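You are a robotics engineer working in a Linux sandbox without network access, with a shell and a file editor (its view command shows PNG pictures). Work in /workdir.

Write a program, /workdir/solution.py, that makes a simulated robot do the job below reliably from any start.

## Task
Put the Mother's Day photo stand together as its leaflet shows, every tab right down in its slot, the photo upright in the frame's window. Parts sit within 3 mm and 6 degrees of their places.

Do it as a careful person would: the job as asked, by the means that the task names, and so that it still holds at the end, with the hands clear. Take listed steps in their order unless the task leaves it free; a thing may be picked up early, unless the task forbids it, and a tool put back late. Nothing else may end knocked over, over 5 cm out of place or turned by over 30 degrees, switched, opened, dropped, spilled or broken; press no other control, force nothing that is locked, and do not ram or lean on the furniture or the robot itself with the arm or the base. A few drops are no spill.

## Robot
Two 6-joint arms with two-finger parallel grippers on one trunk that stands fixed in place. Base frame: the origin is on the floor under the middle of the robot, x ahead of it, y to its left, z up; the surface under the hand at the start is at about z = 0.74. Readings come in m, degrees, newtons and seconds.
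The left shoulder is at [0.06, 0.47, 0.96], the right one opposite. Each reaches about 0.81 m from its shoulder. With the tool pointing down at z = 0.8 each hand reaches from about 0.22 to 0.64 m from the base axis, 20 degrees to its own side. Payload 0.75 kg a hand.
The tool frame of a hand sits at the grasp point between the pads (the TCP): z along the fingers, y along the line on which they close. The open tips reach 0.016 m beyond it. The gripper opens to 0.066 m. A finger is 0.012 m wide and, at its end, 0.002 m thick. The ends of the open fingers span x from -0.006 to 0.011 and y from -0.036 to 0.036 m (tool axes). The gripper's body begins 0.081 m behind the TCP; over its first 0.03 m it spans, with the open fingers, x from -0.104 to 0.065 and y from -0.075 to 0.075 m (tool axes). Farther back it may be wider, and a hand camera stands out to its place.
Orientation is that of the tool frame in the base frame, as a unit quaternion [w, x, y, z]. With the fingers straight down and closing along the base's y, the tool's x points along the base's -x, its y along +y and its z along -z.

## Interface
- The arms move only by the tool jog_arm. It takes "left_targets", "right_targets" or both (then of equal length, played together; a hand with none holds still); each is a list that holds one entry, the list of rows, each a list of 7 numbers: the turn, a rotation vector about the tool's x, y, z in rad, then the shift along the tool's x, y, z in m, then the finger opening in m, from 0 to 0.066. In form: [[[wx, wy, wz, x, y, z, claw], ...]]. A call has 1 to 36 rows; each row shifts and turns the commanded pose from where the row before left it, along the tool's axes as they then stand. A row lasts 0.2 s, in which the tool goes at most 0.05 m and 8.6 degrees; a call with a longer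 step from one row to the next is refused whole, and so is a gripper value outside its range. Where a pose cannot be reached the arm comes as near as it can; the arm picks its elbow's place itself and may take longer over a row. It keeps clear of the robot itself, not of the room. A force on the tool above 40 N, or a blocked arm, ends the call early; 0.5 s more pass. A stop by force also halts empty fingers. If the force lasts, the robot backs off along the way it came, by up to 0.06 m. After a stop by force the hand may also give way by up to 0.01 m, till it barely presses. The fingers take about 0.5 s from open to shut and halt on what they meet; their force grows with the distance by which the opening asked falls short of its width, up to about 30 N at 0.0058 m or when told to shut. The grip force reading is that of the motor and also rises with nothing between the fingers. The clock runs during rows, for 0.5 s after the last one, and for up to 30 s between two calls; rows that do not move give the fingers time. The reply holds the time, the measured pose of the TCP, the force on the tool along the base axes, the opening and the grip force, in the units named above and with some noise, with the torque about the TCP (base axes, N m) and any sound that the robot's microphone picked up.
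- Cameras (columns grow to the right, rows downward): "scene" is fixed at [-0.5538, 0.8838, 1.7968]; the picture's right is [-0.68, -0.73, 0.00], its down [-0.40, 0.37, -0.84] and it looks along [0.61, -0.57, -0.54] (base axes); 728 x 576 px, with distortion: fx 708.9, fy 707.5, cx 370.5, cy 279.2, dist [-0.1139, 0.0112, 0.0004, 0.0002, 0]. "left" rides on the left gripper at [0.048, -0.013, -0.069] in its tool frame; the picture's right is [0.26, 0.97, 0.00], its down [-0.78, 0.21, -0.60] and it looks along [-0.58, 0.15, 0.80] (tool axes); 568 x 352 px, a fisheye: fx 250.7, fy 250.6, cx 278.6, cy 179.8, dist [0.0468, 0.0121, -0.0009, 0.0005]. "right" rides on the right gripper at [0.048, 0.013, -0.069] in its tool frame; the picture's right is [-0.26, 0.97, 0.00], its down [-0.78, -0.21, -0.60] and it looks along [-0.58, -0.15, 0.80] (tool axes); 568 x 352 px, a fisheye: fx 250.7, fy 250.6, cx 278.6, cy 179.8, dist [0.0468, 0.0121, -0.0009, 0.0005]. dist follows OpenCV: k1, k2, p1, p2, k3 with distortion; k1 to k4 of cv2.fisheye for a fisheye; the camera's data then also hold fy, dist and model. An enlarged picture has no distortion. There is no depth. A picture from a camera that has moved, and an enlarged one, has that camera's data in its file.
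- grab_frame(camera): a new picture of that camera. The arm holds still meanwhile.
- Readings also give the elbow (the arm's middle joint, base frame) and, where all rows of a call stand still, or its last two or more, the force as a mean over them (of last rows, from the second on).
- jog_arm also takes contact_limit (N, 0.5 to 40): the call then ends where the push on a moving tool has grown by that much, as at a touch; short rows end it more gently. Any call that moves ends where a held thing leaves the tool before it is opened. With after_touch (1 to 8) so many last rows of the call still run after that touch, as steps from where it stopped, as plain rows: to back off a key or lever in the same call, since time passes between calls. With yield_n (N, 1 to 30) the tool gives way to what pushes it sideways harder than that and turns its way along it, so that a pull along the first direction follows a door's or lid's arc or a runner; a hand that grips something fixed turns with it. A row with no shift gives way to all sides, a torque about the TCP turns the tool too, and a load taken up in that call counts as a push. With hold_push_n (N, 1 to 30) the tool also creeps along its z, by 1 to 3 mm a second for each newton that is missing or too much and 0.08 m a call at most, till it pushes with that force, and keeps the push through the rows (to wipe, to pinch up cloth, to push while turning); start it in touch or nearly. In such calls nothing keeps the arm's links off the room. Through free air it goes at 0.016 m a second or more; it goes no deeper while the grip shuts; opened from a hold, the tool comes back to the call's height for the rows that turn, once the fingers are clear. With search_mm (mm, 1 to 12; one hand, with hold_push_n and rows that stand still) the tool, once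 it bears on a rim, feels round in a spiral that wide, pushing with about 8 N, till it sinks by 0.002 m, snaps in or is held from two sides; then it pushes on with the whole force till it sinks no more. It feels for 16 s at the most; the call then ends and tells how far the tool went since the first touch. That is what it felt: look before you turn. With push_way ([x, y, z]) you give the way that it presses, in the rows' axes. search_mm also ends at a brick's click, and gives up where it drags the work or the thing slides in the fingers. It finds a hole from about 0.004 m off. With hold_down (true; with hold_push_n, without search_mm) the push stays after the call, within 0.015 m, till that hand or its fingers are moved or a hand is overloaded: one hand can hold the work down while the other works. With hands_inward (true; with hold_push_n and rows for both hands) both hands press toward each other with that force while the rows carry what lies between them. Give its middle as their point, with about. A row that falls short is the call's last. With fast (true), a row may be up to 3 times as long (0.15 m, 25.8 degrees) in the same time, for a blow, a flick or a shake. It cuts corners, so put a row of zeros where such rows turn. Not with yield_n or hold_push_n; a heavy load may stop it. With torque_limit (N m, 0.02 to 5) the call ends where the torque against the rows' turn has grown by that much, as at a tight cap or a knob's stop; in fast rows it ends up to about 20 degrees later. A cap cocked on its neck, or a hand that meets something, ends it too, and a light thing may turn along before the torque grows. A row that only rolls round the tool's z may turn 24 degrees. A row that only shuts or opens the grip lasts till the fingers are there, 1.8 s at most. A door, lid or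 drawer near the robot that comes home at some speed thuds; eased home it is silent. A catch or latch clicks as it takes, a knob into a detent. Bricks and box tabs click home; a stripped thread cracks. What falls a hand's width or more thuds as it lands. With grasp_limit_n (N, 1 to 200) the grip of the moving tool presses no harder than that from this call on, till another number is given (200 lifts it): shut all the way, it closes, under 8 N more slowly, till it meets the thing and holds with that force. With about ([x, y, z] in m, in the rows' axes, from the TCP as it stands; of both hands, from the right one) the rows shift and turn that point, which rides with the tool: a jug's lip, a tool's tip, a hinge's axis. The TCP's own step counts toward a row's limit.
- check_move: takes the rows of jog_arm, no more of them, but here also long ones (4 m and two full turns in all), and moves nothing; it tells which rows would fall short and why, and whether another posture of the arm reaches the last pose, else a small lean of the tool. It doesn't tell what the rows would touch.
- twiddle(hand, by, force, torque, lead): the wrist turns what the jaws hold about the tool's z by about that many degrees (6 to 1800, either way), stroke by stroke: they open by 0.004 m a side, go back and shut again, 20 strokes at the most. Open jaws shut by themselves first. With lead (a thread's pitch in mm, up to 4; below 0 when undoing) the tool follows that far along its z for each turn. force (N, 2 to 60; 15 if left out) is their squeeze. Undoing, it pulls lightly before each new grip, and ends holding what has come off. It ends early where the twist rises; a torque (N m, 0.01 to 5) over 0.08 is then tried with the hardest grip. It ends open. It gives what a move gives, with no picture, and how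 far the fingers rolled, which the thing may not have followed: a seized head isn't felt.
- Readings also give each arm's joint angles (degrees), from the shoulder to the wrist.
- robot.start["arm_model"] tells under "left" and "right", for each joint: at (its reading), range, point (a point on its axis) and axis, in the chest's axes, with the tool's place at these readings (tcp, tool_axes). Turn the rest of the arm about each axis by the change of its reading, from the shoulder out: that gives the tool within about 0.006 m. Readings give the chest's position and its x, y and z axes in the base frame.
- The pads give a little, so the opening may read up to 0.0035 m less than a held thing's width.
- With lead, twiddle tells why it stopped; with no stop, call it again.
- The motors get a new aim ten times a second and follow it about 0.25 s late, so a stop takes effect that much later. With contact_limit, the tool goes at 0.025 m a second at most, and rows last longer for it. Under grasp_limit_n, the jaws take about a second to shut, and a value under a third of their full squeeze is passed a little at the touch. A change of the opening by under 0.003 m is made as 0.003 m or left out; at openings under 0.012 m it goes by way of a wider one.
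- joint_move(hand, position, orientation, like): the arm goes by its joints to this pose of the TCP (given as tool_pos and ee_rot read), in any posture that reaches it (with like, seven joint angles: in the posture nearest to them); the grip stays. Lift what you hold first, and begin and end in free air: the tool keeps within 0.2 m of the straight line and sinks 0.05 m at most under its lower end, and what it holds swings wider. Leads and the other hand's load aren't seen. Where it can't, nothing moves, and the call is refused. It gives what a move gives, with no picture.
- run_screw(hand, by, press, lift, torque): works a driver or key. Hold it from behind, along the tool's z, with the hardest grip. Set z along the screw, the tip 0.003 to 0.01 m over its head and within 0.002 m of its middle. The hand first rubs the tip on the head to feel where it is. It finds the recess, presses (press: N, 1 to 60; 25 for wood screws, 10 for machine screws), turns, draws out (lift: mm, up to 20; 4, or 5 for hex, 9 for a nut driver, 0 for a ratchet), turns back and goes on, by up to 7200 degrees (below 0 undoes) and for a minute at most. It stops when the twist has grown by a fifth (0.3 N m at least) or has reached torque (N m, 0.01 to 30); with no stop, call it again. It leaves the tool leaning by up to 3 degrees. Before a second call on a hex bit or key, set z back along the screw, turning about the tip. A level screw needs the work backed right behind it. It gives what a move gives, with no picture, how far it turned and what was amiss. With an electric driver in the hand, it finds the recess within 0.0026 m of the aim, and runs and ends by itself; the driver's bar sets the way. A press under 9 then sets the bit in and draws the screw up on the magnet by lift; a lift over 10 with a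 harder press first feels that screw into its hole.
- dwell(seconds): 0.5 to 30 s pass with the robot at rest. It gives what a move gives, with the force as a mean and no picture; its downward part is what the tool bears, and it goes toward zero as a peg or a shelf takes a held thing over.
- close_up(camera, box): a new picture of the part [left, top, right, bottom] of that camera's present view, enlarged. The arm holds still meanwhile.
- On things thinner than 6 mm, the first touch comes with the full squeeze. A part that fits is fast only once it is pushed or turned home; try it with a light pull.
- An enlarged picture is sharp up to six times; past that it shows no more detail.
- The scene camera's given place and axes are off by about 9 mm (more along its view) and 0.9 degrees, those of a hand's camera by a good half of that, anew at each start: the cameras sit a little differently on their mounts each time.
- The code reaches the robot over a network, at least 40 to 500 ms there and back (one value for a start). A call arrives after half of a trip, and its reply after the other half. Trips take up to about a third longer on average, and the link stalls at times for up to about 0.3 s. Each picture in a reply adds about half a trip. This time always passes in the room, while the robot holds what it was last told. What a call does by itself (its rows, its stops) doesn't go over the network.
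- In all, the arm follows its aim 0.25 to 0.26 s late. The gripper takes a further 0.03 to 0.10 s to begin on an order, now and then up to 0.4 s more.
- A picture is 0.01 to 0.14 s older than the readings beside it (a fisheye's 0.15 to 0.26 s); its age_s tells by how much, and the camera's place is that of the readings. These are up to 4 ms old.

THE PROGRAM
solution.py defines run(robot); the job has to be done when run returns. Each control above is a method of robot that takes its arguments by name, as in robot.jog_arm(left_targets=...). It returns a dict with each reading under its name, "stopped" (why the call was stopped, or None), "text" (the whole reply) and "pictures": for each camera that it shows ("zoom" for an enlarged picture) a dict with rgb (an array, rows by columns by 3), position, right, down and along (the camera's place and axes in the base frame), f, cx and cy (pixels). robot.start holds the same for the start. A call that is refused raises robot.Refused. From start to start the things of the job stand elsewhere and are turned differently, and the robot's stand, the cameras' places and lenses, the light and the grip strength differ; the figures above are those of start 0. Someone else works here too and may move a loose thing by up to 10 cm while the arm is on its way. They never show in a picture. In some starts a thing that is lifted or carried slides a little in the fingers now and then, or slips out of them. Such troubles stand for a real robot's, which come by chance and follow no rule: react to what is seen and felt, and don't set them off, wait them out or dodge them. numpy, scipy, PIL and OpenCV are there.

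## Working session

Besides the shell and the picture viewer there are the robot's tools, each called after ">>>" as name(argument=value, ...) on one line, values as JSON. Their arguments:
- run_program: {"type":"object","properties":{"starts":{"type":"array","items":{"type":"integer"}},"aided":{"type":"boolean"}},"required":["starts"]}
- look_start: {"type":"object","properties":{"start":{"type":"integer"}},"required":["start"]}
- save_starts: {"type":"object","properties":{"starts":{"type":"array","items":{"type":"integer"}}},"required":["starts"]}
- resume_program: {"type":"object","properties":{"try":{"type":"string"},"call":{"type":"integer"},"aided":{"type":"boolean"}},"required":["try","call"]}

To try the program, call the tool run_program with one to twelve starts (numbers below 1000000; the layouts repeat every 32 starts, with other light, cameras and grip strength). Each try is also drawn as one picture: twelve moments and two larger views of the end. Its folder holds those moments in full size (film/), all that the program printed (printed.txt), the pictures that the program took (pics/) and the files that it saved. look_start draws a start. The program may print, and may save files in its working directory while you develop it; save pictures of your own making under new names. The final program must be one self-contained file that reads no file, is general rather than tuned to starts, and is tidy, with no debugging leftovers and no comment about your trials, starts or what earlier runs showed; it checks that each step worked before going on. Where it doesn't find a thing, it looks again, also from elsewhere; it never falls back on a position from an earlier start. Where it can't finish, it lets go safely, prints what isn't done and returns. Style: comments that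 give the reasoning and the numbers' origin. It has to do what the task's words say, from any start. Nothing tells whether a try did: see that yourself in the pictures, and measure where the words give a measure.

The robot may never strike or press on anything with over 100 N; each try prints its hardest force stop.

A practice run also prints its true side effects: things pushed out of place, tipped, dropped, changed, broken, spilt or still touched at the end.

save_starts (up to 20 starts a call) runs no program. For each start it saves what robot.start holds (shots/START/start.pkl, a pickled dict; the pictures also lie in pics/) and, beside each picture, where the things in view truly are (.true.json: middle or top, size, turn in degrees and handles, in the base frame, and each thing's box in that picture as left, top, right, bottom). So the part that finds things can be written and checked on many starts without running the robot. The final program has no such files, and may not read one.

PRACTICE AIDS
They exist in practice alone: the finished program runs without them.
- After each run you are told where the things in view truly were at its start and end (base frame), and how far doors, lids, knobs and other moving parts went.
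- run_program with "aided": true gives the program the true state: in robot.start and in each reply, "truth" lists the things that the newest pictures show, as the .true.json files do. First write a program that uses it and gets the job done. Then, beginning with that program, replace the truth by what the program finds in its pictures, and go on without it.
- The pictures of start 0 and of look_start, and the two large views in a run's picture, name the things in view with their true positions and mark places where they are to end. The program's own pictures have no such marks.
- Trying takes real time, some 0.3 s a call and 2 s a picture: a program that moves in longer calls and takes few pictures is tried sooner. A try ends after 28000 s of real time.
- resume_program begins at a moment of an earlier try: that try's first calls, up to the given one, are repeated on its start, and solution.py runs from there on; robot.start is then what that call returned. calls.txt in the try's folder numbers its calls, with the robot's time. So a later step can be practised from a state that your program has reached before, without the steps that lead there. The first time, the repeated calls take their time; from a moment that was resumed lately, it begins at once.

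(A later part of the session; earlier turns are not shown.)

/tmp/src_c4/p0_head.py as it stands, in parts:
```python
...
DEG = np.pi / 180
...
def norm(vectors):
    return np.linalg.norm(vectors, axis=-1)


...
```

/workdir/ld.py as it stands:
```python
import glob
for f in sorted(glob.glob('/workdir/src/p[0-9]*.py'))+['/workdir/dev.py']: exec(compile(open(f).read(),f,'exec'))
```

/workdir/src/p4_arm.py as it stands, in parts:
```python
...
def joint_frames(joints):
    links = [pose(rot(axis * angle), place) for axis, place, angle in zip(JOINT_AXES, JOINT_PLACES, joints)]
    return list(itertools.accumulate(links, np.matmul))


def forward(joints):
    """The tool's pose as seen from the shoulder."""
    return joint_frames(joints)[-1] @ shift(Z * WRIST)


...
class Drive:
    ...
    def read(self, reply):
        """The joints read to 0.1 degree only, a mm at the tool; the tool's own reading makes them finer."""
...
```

```bash
cd /workdir && cat src/p6*.py
```

```text
# ---------------------------------------------------------------- looking

PARKED = np.array([0, -25, 115, 0, 70, 0]) * DEG  # drawn in and high up, beside the mat

UNSEEN = [Body('loose parts', ROOM[0].shape, shift(Z * 0.09))]  # a rose on end is that high

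# Places (x, y) that each hand looks at in turn. The first ones have many edges round them.
SURVEY = {'left': [(0, 60), (-40, 200), (-60, 0), (70, 130), (-140, 120), (70, 20), (-130, 300), (-20, -60)],
          'right': [(0, -100), (-50, -230), (-60, -20), (70, -130), (-140, -150), (40, -360), (-130, -370), (-20, 50)]}


class Bench:
    """What is known of the table, the parts and the arms, and the ways of looking at them."""

    def __init__(self, robot):
        self.robot, self.parts, self.random = robot, kit(), np.random.default_rng(0)
        self.base = self.parts[0]
        self.place_robot(np.eye(4))

    def place_robot(self, board):
        self.arms = [Arm(self.robot, side, board) for side in ('left', 'right')]
        self.room = ROOM + [Body('deck', DECK, inv(board))]

    def other(self, arm):
        return self.arms[arm is self.arms[0]]

    def things(self, *without):
        """All that stands still."""
        held = [arm.held for arm in self.arms]
        return BOARD + self.room + [part for part in self.parts if part.known and part not in (*held, *without)]

    def obstacles(self, arm, *without):
        other = self.other(arm)
        return self.things(*without) + other.loaded(other.joints)

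    def go(self, arm, postures, more=()):
        """Takes the first of the postures that has room and a free way to it. `more` is space to keep out of, or to
        get out of."""
        obstacles = self.obstacles(arm)
        roomy = (joints for joints in postures
                 if clearance(arm.loaded(joints), obstacles + list(more), 0.1) > arm.caution(joints))
        obstacles += [body for body in more if clearance(arm.loaded(arm.joints), [body]) > 0.01]
        for joints in itertools.islice(roomy, 8):
            stops = route(arm, joints, obstacles)
            if stops:
                return arm.travel(stops)
        raise Trouble(f'the {arm.side} arm has no free way')

    def go_to(self, arm, tool):
        stops = route(arm, arm.reach(tool), self.obstacles(arm))
        if not stops:
            raise Trouble(f'the {arm.side} arm has no free way')
        arm.travel(stops)

    def park(self, arm):
        if sweep(arm.joints, PARKED) > 0.05:
            self.go(arm, [PARKED])

    def find_room(self):
        """Finds the board and the leaflet, to a few cm, with the scene camera."""
        data = self.robot.start['pictures']['scene']
        for _ in range(3):
            view = View([Picture(data)], camera_pose(data), self.arms[0].bodies() + self.arms[1].bodies() + self.room[-1:])
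            seen = find_board(view, self.parts)
            if seen:
                board = view.pose @ inv(seen.pose)  # any tilt in this is the camera's
                self.place_robot(pose(rot(rotvec(board) * Z), apply(board, Z * MAT_TOP * MM) * (1, 1, 0)))
                self.room += find_leaflet([seen], self.things())
                return
            data = self.robot.grab_frame(camera='scene')['pictures']['scene']
        raise Trouble('the board was not found')

    def look(self, arm, points=None):
        """A view from a hand's camera, with a close-up of the points if there are any. The camera finds its own
        pose from the board's edges, and the arm's calibration learns from that."""
        wide = Picture(self.robot.grab_frame(camera=arm.side)['pictures'][arm.side])
        view = View([wide], arm.true.camera(arm.joints), self.robot_parts(arm))
        view.balance(self.things())
        doubt = 2 * arm.true.doubt(arm.joints)
        if len(arm.true.sights) < 4:  # the base slides when parts are put in, so it is a landmark only at first
            view = lock_on(view, self.things(), doubt)
            for doubt in spread(2, 10), spread(0.7, 4):
                fit = self.find_camera(view, BOARD + [self.base], doubt)
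        else:
            fit = self.find_camera(view, BOARD, doubt)
        if fit:
            arm.true.learn(arm.joints, view.pose, fit.info)
        view.robot_parts = self.robot_parts(arm)
        if points is not None:
            view.pictures += self.close_up(arm, view, points).pictures
        return view

    def close_up(self, arm, view, points):
        """A new, enlarged view of the points, from where the arm has taken a wide one."""
        wide, pictures = view.pictures[0], []
        box = wide.box_round(apply(inv(view.pose), points))
        if box:
            pictures = [Picture(self.robot.close_up(camera=arm.side, box=box)['pictures']['zoom'])]
            pictures[0].tint = wide.tint
        return View(pictures, view.pose, self.robot_parts(arm))

    def robot_parts(self, arm):
        """What the arm's camera may see of the robot."""
        return arm.bodies()[:4] + self.other(arm).bodies()

    def scenery(self):
        return self.things() + [arm.held for arm in self.arms if arm.held]

    def find_camera(self, view, landmarks, doubt):
        """Corrects the view's pose. Right fits find some 90 % of the edges, wrong ones under 50 %."""
        fit = Fit([view], landmarks, self.scenery(), view.pose, doubt)
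        if fit.share < 0.6:
            return None
        view.pose = inv(fit.moved) @ view.pose
        return fit

    def survey(self):
        """Looks the table over with both hands, in the postures about which their calibration knows least."""
        views = [self.look(arm) for arm in self.arms]
        for arm in self.arms:
            self.park(self.other(arm))
            for x, y in SURVEY[arm.side]:
                places = viewpoints(arm, spot(x, y, MAT_TOP)[:3, 3], (0.2, 0.36), (45, 90), self.random, 60)
                postures = [self.random.choice(postures) for _, postures in places]
                self.go(arm, sorted(postures, key=lambda joints: -np.linalg.det(arm.true.doubt(joints))), UNSEEN)
                views.append(self.look(arm))
        return views

    def find(self, parts, views):
        """Seeks the parts all over the table in these views. The likeliest sighting is given out first, so that
        no part is taken for another."""
        bodies = self.things()
        evidence = [Evidence(view, view.pictures[0], bodies) for view in views]
        places = lattice(range(-250, 300, 8), range(-620, 600, 8), 0, [0])
        above = Z * 8  # so high that the rays are as good as plumb
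        rays = unit(places[:, :3, 3] + Z * MAT_TOP * MM - above)
        places[:, :3, 3] = above + rays * cast(BOARD + ROOM[:1] + [self.base], above, rays)[0][:, None]
        found = [(*sighting, kind) for kind in dict.fromkeys(part.kind for part in parts)
                 for sighting in sightings(kind, evidence, bodies, places)]
        for merit, at, kind in sorted(found, key=lambda sighting: -sighting[0]):
            missing = [part for part in parts if part.kind is kind and not part.known]
            if missing and merit > 0.1 and all(norm(part.middle - apply(at, kind.middle)) > 0.014
                                                for part in self.parts if part.known):
                missing[0].put(at)
                missing[0].known = True

    def move(self, part, by):
        """Notes that a part has moved, and with it all that sits in it."""
        part.put(by @ part.pose)
        for guest in self.parts:
            if guest.socket and guest.socket.host is part:
                self.move(guest, by)

    def measure(self, part, views, doubt, frame=None):
        """Fits the part's pose to the views, from a guess with this doubt in this frame (else the board's axes at
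        the part's origin). Tells whether the part was seen there."""
        frame = shift(part.pose[:3, 3]) if frame is None else frame
        if len(part.kind.turns) > 2:  # a round part's spin doesn't show
            axis = part.pose[:3, 2] @ frame[:3, :3]
            across = np.eye(3) - 0.99 * np.outer(axis, axis)
            doubt[:3, :3] = across @ doubt[:3, :3] @ across
        fit = Fit(views, [part], self.scenery(), frame, doubt, spacing=5)
        if fit.share > 0.55:
            self.move(part, fit.moved)
        return fit.share > 0.55

    def watch(self, arm, sets, more, unlike=(), heights=(8, 60)):
        """Brings the arm's camera to where it sees most of each of these sets of points. One picture tells distance
        to a few mm only, so a further one should look across the lines of sight of the views that it is `unlike`."""
        target, bodies, rated = np.vstack(sets).mean(0), self.scenery() + self.other(arm).bodies(), []
        for place, postures in viewpoints(arm, target, (0.13, 0.36), heights, self.random, 200):
            merit = 3 * np.mean([np.sqrt(in_sight(place, points, bodies).mean()) for points in sets])
            merit -= 2 * norm(place - target)
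            merit += 3 * min([0.75] + [norm(np.cross(unit(view.pose[:3, 3] - target), unit(place - target)))
                                       for view in unlike])
            rated += [(merit - 0.4 * sweep(joints, arm.joints), joints) for joints in postures]
        self.go(arm, [joints for _, joints in sorted(rated, key=lambda pair: -pair[0])], more)

    def look_round(self, points, count=3):
        """Views of some points from several sides, by the nearer hand."""
        arm, views = min(self.arms, key=lambda arm: norm(arm.true.shoulder[:3, 3] - points.mean(0))), []
        self.park(self.other(arm))
        for _ in range(count):
            self.watch(arm, [points[::len(points) // 40 + 1]], UNSEEN, views, (15, 85))
            views.append(self.look(arm, np.r_[points, points.mean(0) + np.r_[np.eye(3), -np.eye(3)] * 0.045]))
        return views

    def fills_window(self, photo):
        """Down in its pocket the photo shows no edge. Its grass then fills the foot of the window, and has far less
        blue in it than the frame's back or the photo's white border."""
        points = apply(photo.pose, np.array([(-1.3, y, 14) for y in range(-4, 22, 2)]) * MM)
        view, = self.look_round(points, 1)
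        picture = view.pictures[-1]
        tones = tone(picture.sample(picture.project(apply(inv(view.pose), points))[None]))[0] - picture.tint
        note('window', np.median(tones, 0))  #D
        return np.median(tones[:, 2]) < -0.2

    def locate(self, part):
        """Makes sure of where a part is: it looks where the part should be, then round there, then everywhere."""
        if part.kind is PHOTO and norm(part.pose[:3, 3] - part.home.seat[:3, 3]) < 0.01 and self.fills_window(part):
            part.put(part.home.seat)
        elif part.known:
            views = self.look_round(apply(part.pose, part.shape.dots))
            self.measure(self.base, views, level_spread(1.5, 3))
            part.settle()
            if not (part.socket and self.measure(part, views, spread(2, 1.5))):
                # Roses creep, so loose neighbours are sought anew as well.
                loose = [part] + [other for other in self.parts[1:] if other is not part and other.known
                                  and not other.socket and norm(other.middle - part.middle) < 0.09]
                for each in loose:
                    each.known, each.socket = False, None
                self.find(loose, views)
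                for other in loose[1:]:
                    other.known = True
        if not part.known:
            self.find([part], self.survey())
            raise Trouble(f"the {part.name} is {'elsewhere' if part.known else 'nowhere to be seen'}")
        part.settle()
```

```bash
cd /workdir && cat src/p7*.py src/z_dev.py src/x3.py src/x2.py
```

```text
# ---------------------------------------------------------------- the job

class Carry:
    """Does one leg of a plan."""

    def __init__(self, bench, part, leg):
        self.bench, self.part, self.kind, self.leg = bench, part, part.kind, leg
        self.arm, self.watcher = leg.arm, bench.other(leg.arm)
        self.source = part.socket or Socket(MAT, part.pose)
        self.head_for(leg.socket, leg.end)

    def head_for(self, socket, station):
        self.socket, self.station, self.turn = socket, station, station.turn @ inv(self.leg.start.turn)
        self.depth, self.watching = min(self.kind.carry, socket.depth), False

    def do(self):
        self.approach()
        try:
            self.grasp()
            self.arm.glide(shift(Z * self.kind.rise) @ self.arm.tool, step=0.004)
            self.put()
        except Trouble as trouble:
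            note('BACK OUT', trouble)  #D
            self.back_out()
            raise

    def approach(self):
        bench, part, arm, start = self.bench, self.part, self.arm, self.leg.start
        bench.park(self.watcher)
        arm.drive.set_fingers(start.opening)
        bench.go_to(arm, shift(start.away) @ part.pose @ start.turn @ self.leg.grip.tool)
        seen = bench.measure(part, [bench.look(arm)], spread(1.5, 0.3) if part.socket else level_spread(3, 2))
        # From here the fingers hide much of it, so the doubt is acted on only once.
        part.doubted, part.socket = not (seen or part.doubted), None
        if part.doubted:
            raise Trouble(f'the {part.name} is not where it was')

    def grasp(self):
        part, arm, start, grip = self.part, self.arm, self.leg.start, self.leg.grip
        for share in (0.7, 0.4, 0):  # each stage teaches the drive its lags for the next
            arm.glide(shift(start.away * share) @ part.pose @ start.turn @ grip.tool)
        note('pick', step_of(inv(part.pose @ start.turn @ grip.tool) @ arm.tool) / UNITS)  #D
        arm.drive.set_fingers(grip.shut)
        note('shut', arm.drive.width / MM, grip.width / MM, arm.drive.squeeze)  #D
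        if not self.holding():
            raise Trouble(f'the {part.name} is not between the fingers')
        # The pads centre and square the part; only its turn and shift along them stay.
        tip = start.turn @ grip.tool @ shift(FINGERTIP)
        off = step_of(inv(arm.tool @ shift(FINGERTIP)) @ part.pose @ tip) * (0, 1, 0, 1, 0, 1)
        arm.held, arm.hold = part, shift(FINGERTIP) @ motion(off) @ inv(tip)

    def holding(self):
        """Empty fingers either meet, or get to the opening asked and then press on nothing."""
        drive, width = self.arm.drive, self.leg.grip.width
        return max(width - 6 * MM, 0.5 * MM) < drive.width < width + 2.5 * MM and drive.squeeze > 1.2

    def aim(self, sunk, aside=0.0, lean=0.0):
        """The tool's pose that has the part so deep in the socket."""
        return shift(-X * aside) @ self.socket.pose(sunk) @ pose(rot(X * lean)) @ self.turn @ inv(self.arm.hold)

    def miss(self):
        """The part's turn and shift from where it is about to go in."""
        if self.arm.held:
            self.part.put(self.arm.tool @ self.arm.hold)
        return step_of(inv(self.socket.pose()) @ self.part.pose @ inv(self.turn))

    def sunk(self):
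        return -self.miss()[5]

    def views(self, count):
        """The watcher's views of the part's lower end and of the socket, each from another side."""
        bench, part, arm, mouth, views = self.bench, self.part, self.arm, self.socket.pose(), []
        self.miss()
        end = part.shape.dots[part.shape.dots[:, 2] < 0.012]
        end = end[::len(end) // 20 + 1]
        shown = np.r_[apply(part.pose, part.shape.corners.clip(None, (1, 1, 0.075))),
                      mouth[:3, 3] + np.r_[np.eye(3), -np.eye(3)] * 0.025]
        for _ in range(count):
            if views or not self.watching:
                last = self.aim(self.depth)
                ahead = [body for tool in (shift(self.station.away) @ last, last) for body in arm.bodies(arm.reach(tool))]
                bench.watch(self.watcher, [apply(part.pose, end), apply(mouth, end * (1, 1, 0))], ahead, views)
                self.watching = True
            views.append(bench.look(self.watcher, shown))
        note('views', *[((view.pose - mouth)[:3, 3] / MM).round() for view in views])  #D
        return views

    def sight(self, count):
        """Measures the part against what it goes into, and tells whether both were seen."""
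        bench, part, arm, host = self.bench, self.part, self.arm, self.socket.host
        views = self.views(count)
        close = [View(view.pictures[1:], view.pose, view.robot_parts) for view in views]
        seen = host is MAT or bench.measure(bench.base, views, level_spread(1.5, 3))
        if host not in (MAT, bench.base):
            seen = bench.measure(host, views, spread(1, 0.4))
        for view in close:  # makes each close-up true right at the socket
            bench.find_camera(view, BOARD if host is MAT else [host], spread(0.03, 0.3))
        if arm.held:
            sway = 0.5 if self.kind.firm else 1.5
            seen &= any(bench.measure(part, close, spread(np.array([sway, 3, sway]), np.array([2, 0.7, 2])) * wider,
                                      arm.tool @ shift(FINGERTIP)) for wider in (1, 8))
            arm.hold = inv(arm.tool) @ part.pose
        else:
            seen &= bench.measure(part, close, spread(1.5, np.array([0.4, 0.4, 2])))
        note('seen', seen, self.miss() / UNITS)  #D
        return seen

    def sink(self, depth, stride=0.0035):
        """Lowers the part stride by stride, as long as it follows. The soft joints then press with no more than
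        1 to 2 N for each mm of the stride."""
        while (sunk := self.sunk()) < depth:
            # Pushing it sideways would only drag the base.
            by = self.socket.pose()[:3, :3] @ [*self.miss()[3:5], -min(sunk + stride, depth + 0.004)]
            aim = shift(by) @ self.aim(0)
            self.arm.glide(aim, step=max(stride / 12, 0.0015), touching=True)
            note('  sink', self.miss() / UNITS, self.arm.drive.force)  #D
            if self.sunk() < sunk + MM and self.kind is PLANTER:
                # Its foot is a step narrower; rubbed round, it drops off that step.
                rounds = [shift([*way, 0]) @ aim for radius in (1, 2) for way in circle(radius * MM, 7)]
                self.arm.drive.follow(self.arm.reach(np.array(rounds + [aim])), None)
                note('  rub', self.miss() / UNITS, self.arm.drive.force)  #D
            if self.sunk() < sunk + MM:
                return False
        return True

    def peck(self):
        """Tries the socket once. The hand lands some 0.6 mm off, anew each time, and a slot has 0.2 mm of play, so
        this takes a few goes."""
        # A wide tab goes in by one corner first, which then turns the rest into line.
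        arm, lean = self.arm, 1.2 * DEG * (self.kind in (FRAME, PHOTO, CREST))
        arm.glide(self.aim(-0.004, lean=lean), step=0.002)
        near = self.miss()  #D
        arm.glide(self.aim(0.003, lean=lean), step=0.0015, touching=True)
        note('near', near[3:] / MM, 'peck', self.miss() / UNITS, arm.drive.force)  #D
        inside = self.sunk() > 0.5 * MM and self.sink(0.004)
        if inside and not self.kind.firm:  # it may have given way in the fingers instead
            inside = self.sight(1) and self.sunk() > 0.002 and norm(self.miss()[3:5]) < 0.003
        if not inside:
            arm.glide(shift(Z * (0.004 + max(self.sunk(), 0))) @ arm.tool, self.aim(-0.010), step=0.004)
        return inside

    def put(self):
        part, arm = self.part, self.arm
        self.bench.go_to(arm, self.aim(-0.025, 2 * self.kind.aside))
        arm.glide(self.aim(-0.012, self.kind.aside / 2), step=0.004)
        if self.depth:
            self.insert()
        else:
            arm.glide(self.aim(-0.004), step=0.002)
            arm.glide(self.aim(0), step=0.002, touching=True)
        self.release()
        part.put(self.socket.seat @ self.turn)
        part.visited.append(self.socket)
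        if self.depth and self.sight(1):
            part.settle()

    def insert(self):
        for attempt in range(20):
            if not self.holding():
                raise Trouble(f'the {self.part.name} has left the fingers')
            if (attempt % 2 == 0 or not self.kind.firm) and not any(self.sight(2) for _ in range(3)):
                raise Trouble(f'the {self.part.name} or its place is not to be seen')
            if self.peck():
                self.sink(self.depth - MM, 0.1)
                note('IN', self.part.name, attempt + 1)  #D
                return
        raise Trouble(f'the {self.part.name} does not go in')

    def release(self):
        arm = self.arm
        arm.drive.relax()
        arm.drive.set_fingers(self.station.opening)
        arm.held = None
        arm.glide(shift(self.station.away) @ arm.tool, step=0.004)

    def back_out(self):
        """After trouble: puts the part back if it is still in the fingers, and gets the open hand clear."""
        arm = self.arm
        if arm.held and self.holding():
            if norm(self.miss()[3:5]) < 0.03 and self.sunk() > -0.02:
                arm.glide(shift(Z * (0.025 + self.sunk())) @ arm.tool, step=0.004)
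            self.head_for(self.source, self.leg.start)
            self.put()
        else:
            self.miss()
            self.station = self.leg.start
            self.release()


class Job(Bench):

    def plan(self, part):
        obstacles = self.things(part)
        plan = Plan(part, stops_for(part, self.parts, obstacles), self.arms, obstacles)
        note('PLAN', part.name, plan.cost, [(leg.arm.side, leg.grip.width, leg.grip.tool[:3, 2]) for leg in plan.legs])  #D
        return plan

    def plan_ahead(self, part):
        """A plan that first sets a part aside, if the stand will be much in its way when its turn comes."""
        turn, twins = self.parts.index(part), kit()
        for index, (twin, real) in enumerate(zip(twins, self.parts)):
            twin.put(twin.home.seat if 0 < index < turn else real.pose)
            twin.known = index != turn and (real.known or index < turn)
        now, later = self.things(part), BOARD + self.room + [twin for twin in twins if twin.known]
        stops = stops_for(part, twins, now + later)
        waiting = Plan(twins[turn], stops, self.arms, later).cost
        if waiting > 3:
            plan = Plan(twins[turn], stops, self.arms, now, later)
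            note('AHEAD', part.name, waiting, plan.cost)  #D
            if plan.cost + 0.5 < waiting:
                return plan
        return None

    def set_aside(self, part):
        for _ in range(4):
            try:
                if self.plan_ahead(part):
                    self.locate(part)
                plan = self.plan_ahead(part)
                if plan:
                    Carry(self, part, plan.legs[0]).do()
                return
            except Trouble as trouble:
                note('TROUBLE', trouble)  #D
                continue

    def draw_base(self):
        """Slides the base 3 cm toward the right shoulder, by the rim of the planter's pocket."""
        base, arm = self.base, self.arms[1]
        others = [body for body in self.things(base) if body.high[2] > (MAT_TOP + 1) * MM]
        toward = unit((arm.true.shoulder[:3, 3] - base.middle) * (1, 1, 0)) * 0.03
        by = max((shift(rot(Z * angle * DEG) @ toward) for angle in (0, -20, 20, 40)),
                 key=lambda by: clearance([Body('base', base.shape, by @ base.pose)], others))
        rim = Part('rim', BASE_RIM, Socket(MAT, by @ base.pose), Socket(MAT, base.pose))
        floor = Body('floor', base.shape, shift(-Z * POCKET * MM) @ base.pose)
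        for leg in Plan(rim, [], [arm], others + [floor]).legs:
            carry = Carry(self, base, leg)
            base.socket, base.doubted = None, True
            carry.approach()
            try:
                carry.grasp()
                arm.glide(by @ arm.tool, step=0.003, touching=True)
                self.move(base, by)
            finally:
                carry.release()
                self.measure(base, self.look_round(apply(base.pose, base.shape.dots), 2), level_spread(5, 8))

    def mount(self, part):
        """Brings a part home, leg by leg, and tells what kept it from that, if anything did."""
        trouble = None
        for _ in range(12):
            try:
                if not part.socket:
                    self.locate(part)
                if part.socket is part.home:
                    return None
                legs = self.plan(part).legs
                if not legs:
                    raise Trouble('no grip was found that brings it to its place')
                Carry(self, part, legs[0]).do()
            except Trouble as latest:
                trouble = latest
                note('TROUBLE', trouble)  #D
        return trouble or 'it does not sit right down'


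def run(robot):
    job = Job(robot)
    job.find_room()
    job.find([part for part in job.parts if not part.known], job.survey())
    if not job.plan(job.parts[1]).legs:
        job.draw_base()
    for index, part in enumerate(job.parts[1:], 1):
        checkpoint(job)  #D
        for later in job.parts[index + 1:]:
            if later.known and not later.socket:
                job.set_aside(later)
        job.mount(part)

# ---- development wrapper
import pickle, time, os, traceback
np.set_printoptions(precision=2, suppress=True, linewidth=200)
UNITS = np.r_[[DEG] * 3, [MM] * 3]
NOTES, LOG, STATE = [], [], {'pic': 0}
def note(*a):
    NOTES.append(f'[{len(LOG)}] ' + ' '.join(f'{x:.2f}' if isinstance(x, float) else str(x) for x in a))
class Rec:
    def __init__(s, robot): s.r, s.start, s.Refused = robot, robot.start, robot.Refused; s.see(robot.start)
    def see(s, r):
        for t in r.get('truth') or []:
            l = STATE.setdefault('truth', {}).setdefault(t['name'], [])
            if all(norm(np.subtract(t['centre'], u['centre'])) > .005 for u in l): l.append(t)
    def __getattr__(s, n):
        def f(**k):
            t0 = time.time(); r = getattr(s.r, n)(**k); o = dict(r); s.see(r); o['wall'] = time.time() - t0
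            o['pictures'] = {c: {a: b for a, b in v.items() if a != 'rgb'} for c, v in (r.get('pictures') or {}).items()}
            LOG.append((n, k, o))
            for v in (r.get('pictures') or {}).values(): v['id'] = len(LOG)
            return r
        return f
_pi = Picture.__init__
def _pinit(s, data): _pi(s, data); s.id = data.get('id', 0)
Picture.__init__ = _pinit
FITS = []
def _named(bodies): return [(b.name, SHAPES.index(b.shape), b.pose.copy()) for b in bodies]
SHAPES = [b.shape for b in BOARD + ROOM + kit()] + [LEAFLET, DECK, FINGER_END, FINGER_ROOT, PALM, FORE_LINK, UPPER_LINK]
_fi = Fit.__init__
def _finit(s, views, targets, others, frame, prior, *a, **k):
    rec = dict(call=len(LOG), views=[([(p.id, p.tint) for p in v.pictures], v.pose.copy(), _named(v.robot_parts)) for v in views],
               targets=_named(targets), others=_named([b for b in others if b not in targets]), frame=frame.copy(), prior=prior, a=a, k=k)
    _fi(s, views, targets, others, frame, prior, *a, **k)
    rec.update(share=s.share, count=s.count, step=s.step); FITS.append(rec)
    if targets[0] is BOARD[0]: note(f'   fit{len(FITS)-1} cam', s.share, s.count, s.step / UNITS)
    elif targets[0].name != 'leaflet': note(f'   fit{len(FITS)-1}', targets[0].name, s.share, s.count, s.step / UNITS)
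Fit.__init__ = _finit
MOVES = []
_fo = Drive.follow
def _follow(s, path, learn):
    q0 = s.joints; _fo(s, path, learn); MOVES.append(dict(call=len(LOG), side=s.side, learn=learn, q0=q0, path=np.array(path), q=s.joints, ways=s.ways, lags=s.lags.copy()))
Drive.follow = _follow
def use_truth(job):
    T = STATE.get('truth')
    if not T: return
    O = np.array(T['pocket frame'][0]['centre']) * [1, 1, 0] - [.085, .265, 0]; by = {p.name: p for p in job.parts}
    for n, l in {'little sun hat': ['hat'], 'matchbox planter': ['planter'], 'short paper rose': ['left short rose', 'right short rose'], 'tall paper rose': ['tall rose']}.items():
        for m, t in zip(l, T.get(n, [])[-len(l):]):
            kind = by[m].kind; y = t['yaw'] * DEG
            R = rot(Z * (y - np.pi / 2)) @ rot(Y * t['tilt'] * DEG) if 'rose' in n else rot(Z * (y + np.pi / 2)) @ rot(Y * t['tilt'] * DEG * (t['tilt'] > 60)) if kind is PLANTER else np.eye(3)
            by[m].put(pose(R, np.array(t['centre']) - O - R @ kind.middle)); by[m].known = True
def _shared(): return [STATE['robot']] + SHAPES + BOARD + ROOM + [p.kind for p in kit()]
def checkpoint(job):
    sh = _shared()
    class P(pickle.Pickler):
        def persistent_id(s, o):
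            if isinstance(o, type) and globals().get(o.__name__) is o: return o.__name__
            return next((i for i, x in enumerate(sh) if x is o), None)
    with open(f'state{len(LOG) + STATE.get("base", 0)}.pkl', 'wb') as f: P(f).dump(job)
    note('checkpoint', time.process_time())
_run = run
def run(robot):
    pickle.dump(robot.start, open('start.pkl', 'wb')); STATE['robot'] = Rec(robot); t0 = time.time()
    try: _run(STATE['robot'])
    except Exception: note(traceback.format_exc()); print(traceback.format_exc()[-120:])
    finally:
        open('notes.txt', 'w').write('\n'.join(NOTES) + '\n'); pickle.dump((LOG, FITS, MOVES), open('log.pkl', 'wb'))
        print(len(LOG), 'calls', int(time.time() - t0), 's, cpu', int(time.process_time()))

def _run(robot):
    job = Job(robot); job.find_room(); loose = [p for p in job.parts if not p.known]
    job.find(loose, job.survey()); checkpoint(job)
    if not job.plan(job.parts[1]).legs: job.draw_base(); job.plan(job.parts[1])
    for part in loose[1:]:
        note('DONE', part.name, job.mount(part)); checkpoint(job)
        if len(LOG) > 450: break

def _run(robot):
    job = Job(robot); job.find_room(); loose = [p for p in job.parts if not p.known]
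    job.find(loose, job.survey()); checkpoint(job)
    for part in loose[::-1]:
        if not part.known: note('MISSING', part.name); continue
        grips = part.kind.grips
        if 'rose' in part.name: part.kind.grips = [g for g in grips if (g.width < .01) == ('right' in part.name)]
        legs = job.plan(part).legs; part.kind.grips = grips
        if not legs: continue
        c = Carry(job, part, legs[0]); d = c.arm.drive
        try:
            c.approach(); out = []
            for f in ((3, 200) if 'right' in part.name else (2, 3, 4, 5, 6, 7, 8, 10, 12) if 'rose' in part.name else (7, 14, 18, 22, 26, 200)):
                d.set_fingers(0, grasp_limit_n=f)
                if not out: d.set_fingers(0, grasp_limit_n=f)
                out.append(f"{f}:{d.width*1000:.1f}/{d.reply[d.side+'_grip_force']}")
                if d.width < legs[0].grip.width - .007: break
            note('CRUSH', part.name, *out)
            d.set_fingers(legs[0].start.opening); c.arm.glide(shift(legs[0].start.away) @ c.arm.tool)
        except Trouble as t: note('TROUBLE', t)
```

```bash
cd /workdir
grep -h CRUSH runs/019_*/notes.txt; for d in runs/019_*; do echo $d; ls $d | head -20 | tr '\n' ' '; done | head -5; cat c.py; grep -h -E "shut|TROUBLE|BACK" runs/020_*/notes.txt | head -70
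```

```text
[62] CRUSH right short rose 3:2.2/4.6 200:1.3/33.2
[73] CRUSH left short rose 2:17.9/1.5 3:12.8/2.0
[88] CRUSH planter 7:23.4/8.4 14:23.4/12.3 18:23.0/15.9 22:23.0/19.3 26:23.0/19.2 200:23.0/31.9
[103] CRUSH hat 7:20.2/4.5 14:18.9/12.5 18:18.6/15.9 22:18.2/18.7 26:17.9/24.9 200:17.9/24.9
[64] CRUSH tall rose 2:14.9/2.9 3:14.9/3.1 4:14.9/3.1 5:14.9/3.0 6:14.3/3.7 7:13.2/5.0 8:11.7/6.4
[79] CRUSH planter 7:23.6/6.2 14:23.2/12.7 18:23.2/15.8 22:23.1/21.2 26:22.9/26.4 200:22.9/26.7
[94] CRUSH hat 7:19.8/5.9 14:18.7/12.6 18:17.8/16.2 22:17.8/21.8 26:17.8/21.3 200:17.8/22.1
[65] CRUSH tall rose 2:16.1/2.8 3:16.1/2.3 4:14.7/3.6 5:14.7/3.2 6:13.9/4.9 7:13.3/4.9 8:12.6/6.4
[81] CRUSH left short rose 2:16.3/2.0 3:16.3/2.9 4:13.9/3.9 5:13.9/3.5 6:13.9/3.7 7:13.3/5.0 8:13.0/5.6
[98] CRUSH planter 7:23.6/7.5 14:23.2/12.6 18:23.2/16.0 22:23.1/19.9 26:23.1/18.9 200:22.8/32.2
[111] CRUSH hat 7:0.0/18.4
[64] CRUSH planter 7:54.0/5.8 14:53.6/12.4 18:53.6/16.8 22:53.6/21.0 26:53.6/20.8 200:53.6/21.1
[81] CRUSH hat 7:19.4/5.6 14:18.4/11.0 18:18.0/16.2 22:18.0/15.7 26:18.0/15.5 200:18.0/16.1
[67] CRUSH tall rose 2:14.6/3.5 3:14.6/3.3 4:14.6/3.7 5:14.6/3.5 6:14.6/3.3 7:13.5/4.8 8:12.7/5.1
[79] CRUSH right short rose 3:1.9/4.4 200:1.1/33.3
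[94] CRUSH left short rose 2:13.1/2.9 3:13.1/3.6 4:13.1/3.4 5:13.1/3.2 6:13.1/3.4 7:12.5/4.5
[110] CRUSH planter 7:53.8/6.8 14:53.6/12.5 18:53.6/16.2 22:53.6/19.8 26:53.6/19.3 200:53.4/32.1
[126] CRUSH hat 7:19.9/5.8 14:19.0/12.2 18:18.4/16.1 22:18.2/19.1 26:17.3/23.0 200:17.3/22.9
[68] CRUSH tall rose 2:16.0/2.0 3:16.0/1.7 4:13.2/3.5 5:13.2/3.9 6:13.2/3.4 7:12.6/4.8
[78] CRUSH left short rose 2:7.0/11.8
[93] CRUSH planter 7:23.5/8.3 14:23.2/13.1 18:23.0/16.2 22:23.0/19.2 26:23.0/19.4 200:22.7/33.0
[108] CRUSH hat 7:19.3/5.5 14:18.5/12.5 18:18.2/16.0 22:17.9/19.0 26:17.4/25.0 200:17.4/24.8
runs/019_start17
calls.txt film film.png log.pkl notes.txt pics printed.txt solution.py start.pkl state53.pkl runs/019_start23
calls.txt film film.png log.pkl notes.txt pics printed.txt solution.py start.pkl state49.pkl runs/019_start26
calls.txt film film.png log.pkl notes.txt pics printed.txt solution.py start.pkl state51.pkl runs/019_start27
calls.txt film film.png log.pkl notes.txt pics printed.txt solution.py start.pkl state49.pkl runs/019_start3
exec(open('ld.py').read())
import sys
r=Run(sys.argv[1])
for a in sys.argv[2:]:
  a,_,b=a.partition('-')
  for i in range(int(a)-1,int(b or a)):
    nm,k,o=r.log[i]
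    for s in('left','right'):
        if s+'_targets' in k: print(i+1,s[0],len(k[s+'_targets'][0]),'ask',round(k[s+'_targets'][0][-1][-1]*1000,1),'w',round(o[s+'_width']*1000,1),o[s+'_grip_force'],o[s+'_ft_force'],o[s+'_tool_pos'],(o['stopped'] or '')[:200],*[l for l in o['text'].split('\n') if 'heard' in l])
[57] shut 11.10 11.80 21.40
[84] shut 23.30 24.00 13.10
[130] BACK OUT the right arm stopped: stopped in row 4 (right hand): the held thing left the tool; the commanded pose is now the measured one
[133] TROUBLE the right arm stopped: stopped in row 4 (right hand): the held thing left the tool; the commanded pose is now the measured one
[190] TROUBLE the right arm stopped: stopped in row 9 (right hand): the force on the tool passed its limit at 61 N (the readings are from after the stop); the commanded pose is now the measured one
[247] TROUBLE the first short rose is elsewhere
[263] BACK OUT the right arm does not reach there
[266] TROUBLE the right arm does not reach there
[325] TROUBLE the first short rose is elsewhere
[384] TROUBLE the first short rose is elsewhere
[442] TROUBLE the first short rose is nowhere to be seen
[495] TROUBLE the first short rose is nowhere to be seen
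[548] TROUBLE the first short rose is nowhere to be seen
[600] TROUBLE the first short rose is nowhere to be seen
[649] TROUBLE the first short rose is nowhere to be seen
[695] TROUBLE the first short rose is nowhere to be seen
[71] shut 23.20 24.00 14.80
[112] BACK OUT the right arm stopped: stopped in row 3 (right hand): the held thing left the tool; the commanded pose is now the measured one
[115] TROUBLE the right arm stopped: stopped in row 3 (right hand): the held thing left the tool; the commanded pose is now the measured one
[131] shut 2.40 4.00 3.50
[155] BACK OUT the right arm stopped: stopped in row 3 (right hand): the held thing left the tool; the commanded pose is now the measured one
[158] TROUBLE the right arm stopped: stopped in row 3 (right hand): the held thing left the tool; the commanded pose is now the measured one
[170] TROUBLE the first short rose is not where it was
[230] TROUBLE the first short rose is elsewhere
[247] shut 12.40 19.00 2.00
[247] BACK OUT the first short rose is not between the fingers
[250] TROUBLE the first short rose is not between the fingers
[316] TROUBLE the first short rose is elsewhere
[376] TROUBLE the first short rose is elsewhere
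[440] TROUBLE the first short rose is elsewhere
[504] TROUBLE the first short rose is elsewhere
[569] TROUBLE the first short rose is elsewhere
[635] TROUBLE the first short rose is elsewhere
[57] shut 10.90 11.80 27.10
[84] shut 22.90 24.00 20.50
[117] TROUBLE no grip was found that brings it to its place
[126] TROUBLE no grip was found that brings it to its place
[144] BACK OUT the right arm stopped: stopped in row 3 (right hand): the held thing left the tool; the commanded pose is now the measured one
[147] TROUBLE the right arm stopped: stopped in row 3 (right hand): the held thing left the tool; the commanded pose is now the measured one
[208] TROUBLE the first short rose is elsewhere
[268] TROUBLE the first short rose is nowhere to be seen
[323] TROUBLE the first short rose is elsewhere
[381] TROUBLE the first short rose is nowhere to be seen
[433] TROUBLE the first short rose is nowhere to be seen
[483] TROUBLE the first short rose is nowhere to be seen
[534] TROUBLE the first short rose is nowhere to be seen
[589] TROUBLE the first short rose is nowhere to be seen
[636] TROUBLE the first short rose is nowhere to be seen
[116] TROUBLE the planter is elsewhere
[133] shut 53.60 54.00 20.00
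[174] BACK OUT the right arm stopped: stopped in row 2 (right hand): the held thing left the tool; the commanded pose is now the measured one
[177] TROUBLE the right arm stopped: stopped in row 2 (right hand): the held thing left the tool; the commanded pose is now the measured one
[193] shut 13.90 19.00 0.90
[193] BACK OUT the first short rose is not between the fingers
[196] TROUBLE the first short rose is not between the fingers
[261] TROUBLE the first short rose is elsewhere
[323] TROUBLE the first short rose is elsewhere
[380] TROUBLE the first short rose is elsewhere
[440] TROUBLE the first short rose is elsewhere
[500] TROUBLE the first short rose is elsewhere
[566] TROUBLE the first short rose is elsewhere
[624] TROUBLE the first short rose is elsewhere
[686] TROUBLE the first short rose is elsewhere
[702] TROUBLE the first short rose is not where it was
[761] TROUBLE the right arm stopped: stopped in row 32 (right hand): the force on the tool passed its limit at 56 N (the readings are from after the stop); the commanded pose is now the measured one
[68] shut 23.20 24.00 17.00
[105] BACK OUT the right arm stopped: stopped in row 3 (right hand): the held thing left the tool; the commanded pose is now the measured one
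[108] TROUBLE the right arm stopped: stopped in row 3 (right hand): the held thing left the tool; the commanded pose is now the measured one
[172] TROUBLE the first short rose is elsewhere
[233] TROUBLE the first short rose is elsewhere
```

```bash
cd /workdir && cat res.py; cat > t7.py <<'E'
exec(open('ld.py').read())
import glob
allq=[]
for d in sorted(glob.glob('runs/0[12]*')):
    try: log,fits,moves=pickle.load(open(d+'/log.pkl','rb'))
    except Exception as e: continue
    for i,(nm,k,o) in enumerate(log):
        for s in('left','right'):
            if s+'_targets' in k:
                key=[a for a in o if 'out of reach' in a]
                q=np.delete(o[s+'_joint angles'],2)*((-1,1,1,-1,1,-1) if s=='left' else 1)*DEG
                F=joint_frames(q); T=forward(q)
                if key: print(d[5:],i+1,s[0],(q/DEG).round(),'wr',round(norm(F[3][:2,3]),3),'tool',T[:3,3].round(2),str(o[key[0]])[:110])
                else: allq.append([*q/DEG,norm(F[3][:2,3]),norm(T[:2,3])])
a=np.array(allq); print(a.min(0),a.max(0)); print(np.percentile(a[:,2],[90,95,99]),np.percentile(a[:,6],[1,5,10]))
E
python3 t7.py | cut -c1-220 | tail -40
```

```text
exec(open('ld.py').read())
import sys
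for d in sorted(glob.glob(f'runs/{int(sys.argv[1]):03d}_*')):
    log,fits,moves=pickle.load(open(d+'/log.pkl','rb')); n=0
    for m in moves:
        e=(m['q']-m['path'][-1])/DEG
        if np.abs(e).max()>2.5:
            w=[joint_frames(q)[3][:3,3] for q in m['path']]; n+=1
            if n<4: print(d[5:],m['call'],m['side'],e.round(1),'goal',(m['path'][-1]/DEG).round(),'minrad',round(min(norm(x[:2]) for x in w),3),'min j5',round(m['path'][:,4].min()/DEG))
    odd={l[:40]:(i+1,l[:200]) for i,x in enumerate(log) for l in x[2]['text'].split('\n') if x[0]=='jog_arm' and not l.startswith(('left','right','chest','t:','stop'))}
    print(d[5:],n,'bad of',len(moves),list(odd.values())[:4])
020_start16 186 r [-43. -64. 162.  54.  60. 111.] wr 0.053 tool [0.2  0.01 0.03] row 23 (row 23: the arm would meet the robot's body; short by 0.004 m and 1.0 degrees)
020_start16 189 r [-42. -75. 162.  52.  60. 111.] wr 0.025 tool [0.19 0.02 0.05] row 3 (row 3: the arm would meet the robot's body; short by 0.007 m and 3.0 degrees)
020_start16 242 r [-32. -52. 161.  45.  58. 115.] wr 0.084 tool [ 0.19  0.02 -0.01] row 21 (row 21: the arm would meet the robot's body; short by 0.005 m and 0.0 degrees)
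020_start16 244 r [-32. -52. 161.  45.  58. 115.] wr 0.084 tool [ 0.19  0.02 -0.01] row 1 (row 1: the arm would meet the robot's body; short by 0.034 m and 2.0 degrees)
020_start16 245 r [-33. -52. 161.  45.  58. 114.] wr 0.084 tool [ 0.19  0.02 -0.01] row 1 (row 1: the arm would meet the robot's body; short by 0.012 m and 7.0 degrees)
020_start16 246 r [-33. -52. 161.  45.  58. 114.] wr 0.083 tool [ 0.19  0.02 -0.01] row 1 (row 1: the arm would meet the robot's body; short by 0.005 m and 2.0 degrees)
020_start16 248 r [-33. -52. 161.  45.  58. 114.] wr 0.083 tool [ 0.19  0.02 -0.01] row 1 (row 1: the arm would meet the robot's body; short by 0.044 m and 3.0 degrees)
020_start16 249 r [-32. -52. 161.  45.  58. 114.] wr 0.083 tool [ 0.19  0.02 -0.01] row 1 (row 1: the arm would meet the robot's body; short by 0.005 m and 0.0 degrees)
020_start16 252 r [-32. -52. 161.  45.  58. 114.] wr 0.083 tool [ 0.19  0.02 -0.01] row 1 (row 1: the arm would meet the robot's body; short by 0.038 m and 4.0 degrees)
020_start16 256 r [  2. -56. 162.  26.  32. 154.] wr 0.072 tool [ 0.21  0.05 -0.01] row 2 (row 2: the arm would meet the robot's body; short by 0.017 m and 4.0 degrees)
020_start16 261 r [  4. -57. 163.  22.  31. 161.] wr 0.069 tool [ 0.2   0.05 -0.01] row 1 (row 1: the arm would meet the robot's body; short by 0.011 m and 5.0 degrees)
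020_start16 262 r [  4. -57. 163.  22.  31. 161.] wr 0.069 tool [ 0.2   0.05 -0.01] row 1 (row 1: the arm would meet the robot's body; short by 0.007 m and 7.0 degrees)
020_start16 264 r [  4. -57. 163.  22.  31. 161.] wr 0.069 tool [ 0.2   0.05 -0.01] row 1 (row 1: the arm would meet the robot's body; short by 0.017 m and 8.0 degrees)
020_start2 435 r [ -27.  -54.  163.   35.   58. -148.] wr 0.076 tool [ 0.16  0.03 -0.04] row 36 (row 36: the arm would meet the robot's body; short by 0.003 m and 2.0 degrees)
020_start3 681 r [-28. -58. 155.  30.  68. 144.] wr 0.075 tool [0.16 0.02 0.  ] row 6 (row 6: the arm would meet the robot's body; short by 0.007 m and 4.0 degrees)
020_start3 683 r [-27. -58. 155.  30.  68. 145.] wr 0.075 tool [0.16 0.02 0.  ] row 1 (row 1: the arm would meet the robot's body; short by 0.016 m and 7.0 degrees)
020_start3 687 r [ 27.   9.  80. -27.  74. 175.] wr 0.406 tool [0.45 0.13 0.12] row 5 (row 5: joint 6 at its end (1 is at the shoulder); short by 0.034 m and 6.0 degrees)
020_start3 691 r [ 27.   9.  80. -27.  74. 175.] wr 0.405 tool [0.45 0.13 0.12] row 1 (row 1: joint 6 at its end (1 is at the shoulder); short by 0.016 m and 8.0 degrees)
020_start3 695 r [ 19.  -0.  84. -29.  77. 175.] wr 0.355 tool [0.43 0.05 0.17] row 10 (row 10: joint 6 at its end (1 is at the shoulder); short by 0.02 m and 7.0 degrees)
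020_start3 701 r [  24.   10.  108.  -75.   58. -175.] wr 0.377 tool [0.48 0.03 0.06] row 29 (row 29: joint 6 at its end (1 is at the shoulder); short by 0.008 m and 5.0 degrees)
020_start3 703 r [  24.   10.  109.  -78.   57. -175.] wr 0.373 tool [0.48 0.04 0.05] row 1 (row 1: joint 6 at its end (1 is at the shoulder); short by 0.007 m and 4.0 degrees)
020_start3 705 r [  27.   10.  109.  -86.   58. -175.] wr 0.373 tool [0.49 0.06 0.08] row 2 (row 2: joint 6 at its end (1 is at the shoulder); short by 0.02 m and 5.0 degrees)
020_start3 708 r [  30.   13.  113. -107.   51. -175.] wr 0.368 tool [0.5  0.12 0.06] row 6 (row 6: joint 6 at its end (1 is at the shoulder); short by 0.01 m and 4.0 degrees)
020_start3 712 r [  31.   14.  113. -111.   52. -175.] wr 0.371 tool [0.51 0.13 0.07] row 1 (row 1: joint 6 at its end (1 is at the shoulder); short by 0.014 m and 2.0 degrees)
020_start3 735 r [  16.  -10.  158. -175.   53.  -89.] wr 0.167 tool [0.36 0.09 0.03] row 15 (row 15: joint 4 at its end (1 is at the shoulder); short by 0.013 m and 8.0 degrees)
020_start3 738 r [  11.  -10.  164. -175.   48. -102.] wr 0.136 tool [ 0.32  0.05 -0.02] row 1 (row 1: joint 4 at its end (1 is at the shoulder); short by 0.033 m and 7.0 degrees)
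020_start3 739 r [   8.  -12.  176. -165.   63.  -86.] wr 0.076 tool [ 0.27 -0.01 -0.02] row 6 (row 6: the arm would meet the robot's body; short by 0.003 m and 1.0 degrees)
020_start3 741 r [  10.  -27.  163. -175.   34. -124.] wr 0.126 tool [0.32 0.05 0.04] row 6 (row 6: joint 4 at its end (1 is at the shoulder); short by 0.009 m and 4.0 degrees)
020_start3 742 r [  78.   23.  154.  -92.   77. -115.] wr 0.189 tool [ 0.23  0.15 -0.09] row 14 (row 14: the arm would meet the robot's body; short by 0.02 m and 2.0 degrees)
020_start3 745 r [  10.  -29.  171. -175.   51. -142.] wr 0.091 tool [0.29 0.04 0.05] row 5 (row 5: joint 4 at its end (1 is at the shoulder); short by 0.022 m and 4.0 degrees)
020_start3 748 r [  31.  -32.  168. -157.   43. -176.] wr 0.101 tool [0.28 0.1  0.06] row 6 (row 6: joint 6 at its end (1 is at the shoulder); short by 0.019 m and 8.0 degrees)
020_start3 749 r [  64.   40.  148. -112.  112. -107.] wr 0.199 tool [ 0.28  0.17 -0.04] row 14 (row 14: the arm would meet the robot's body; short by 0.005 m and 1.0 degrees)
020_start3 750 r [  64.   40.  148. -112.  112. -107.] wr 0.199 tool [ 0.28  0.17 -0.04] row 1 (row 1: the arm would meet the robot's body; short by 0.008 m and 1.0 degrees)
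020_start3 752 r [  38.   10.  150. -175.   76. -160.] wr 0.212 tool [0.33 0.24 0.02] row 7 (row 7: joint 4 at its end (1 is at the shoulder); short by 0.003 m and 2.0 degrees)
020_start7 478 r [-38. -40. 159.  38.  56. 106.] wr 0.115 tool [ 0.18 -0.01 -0.05] row 25 (row 25: the arm would meet the robot's body; short by 0.006 m and 0.0 degrees)
[-104.    -69.5    14.8  -175.4    12.2  -169.2     0.04    0.13] [101.4  69.  172.  165.9 120.6 175.    0.6   0.7]
[125.9  138.7  153.98] [0.14 0.23 0.25]
```

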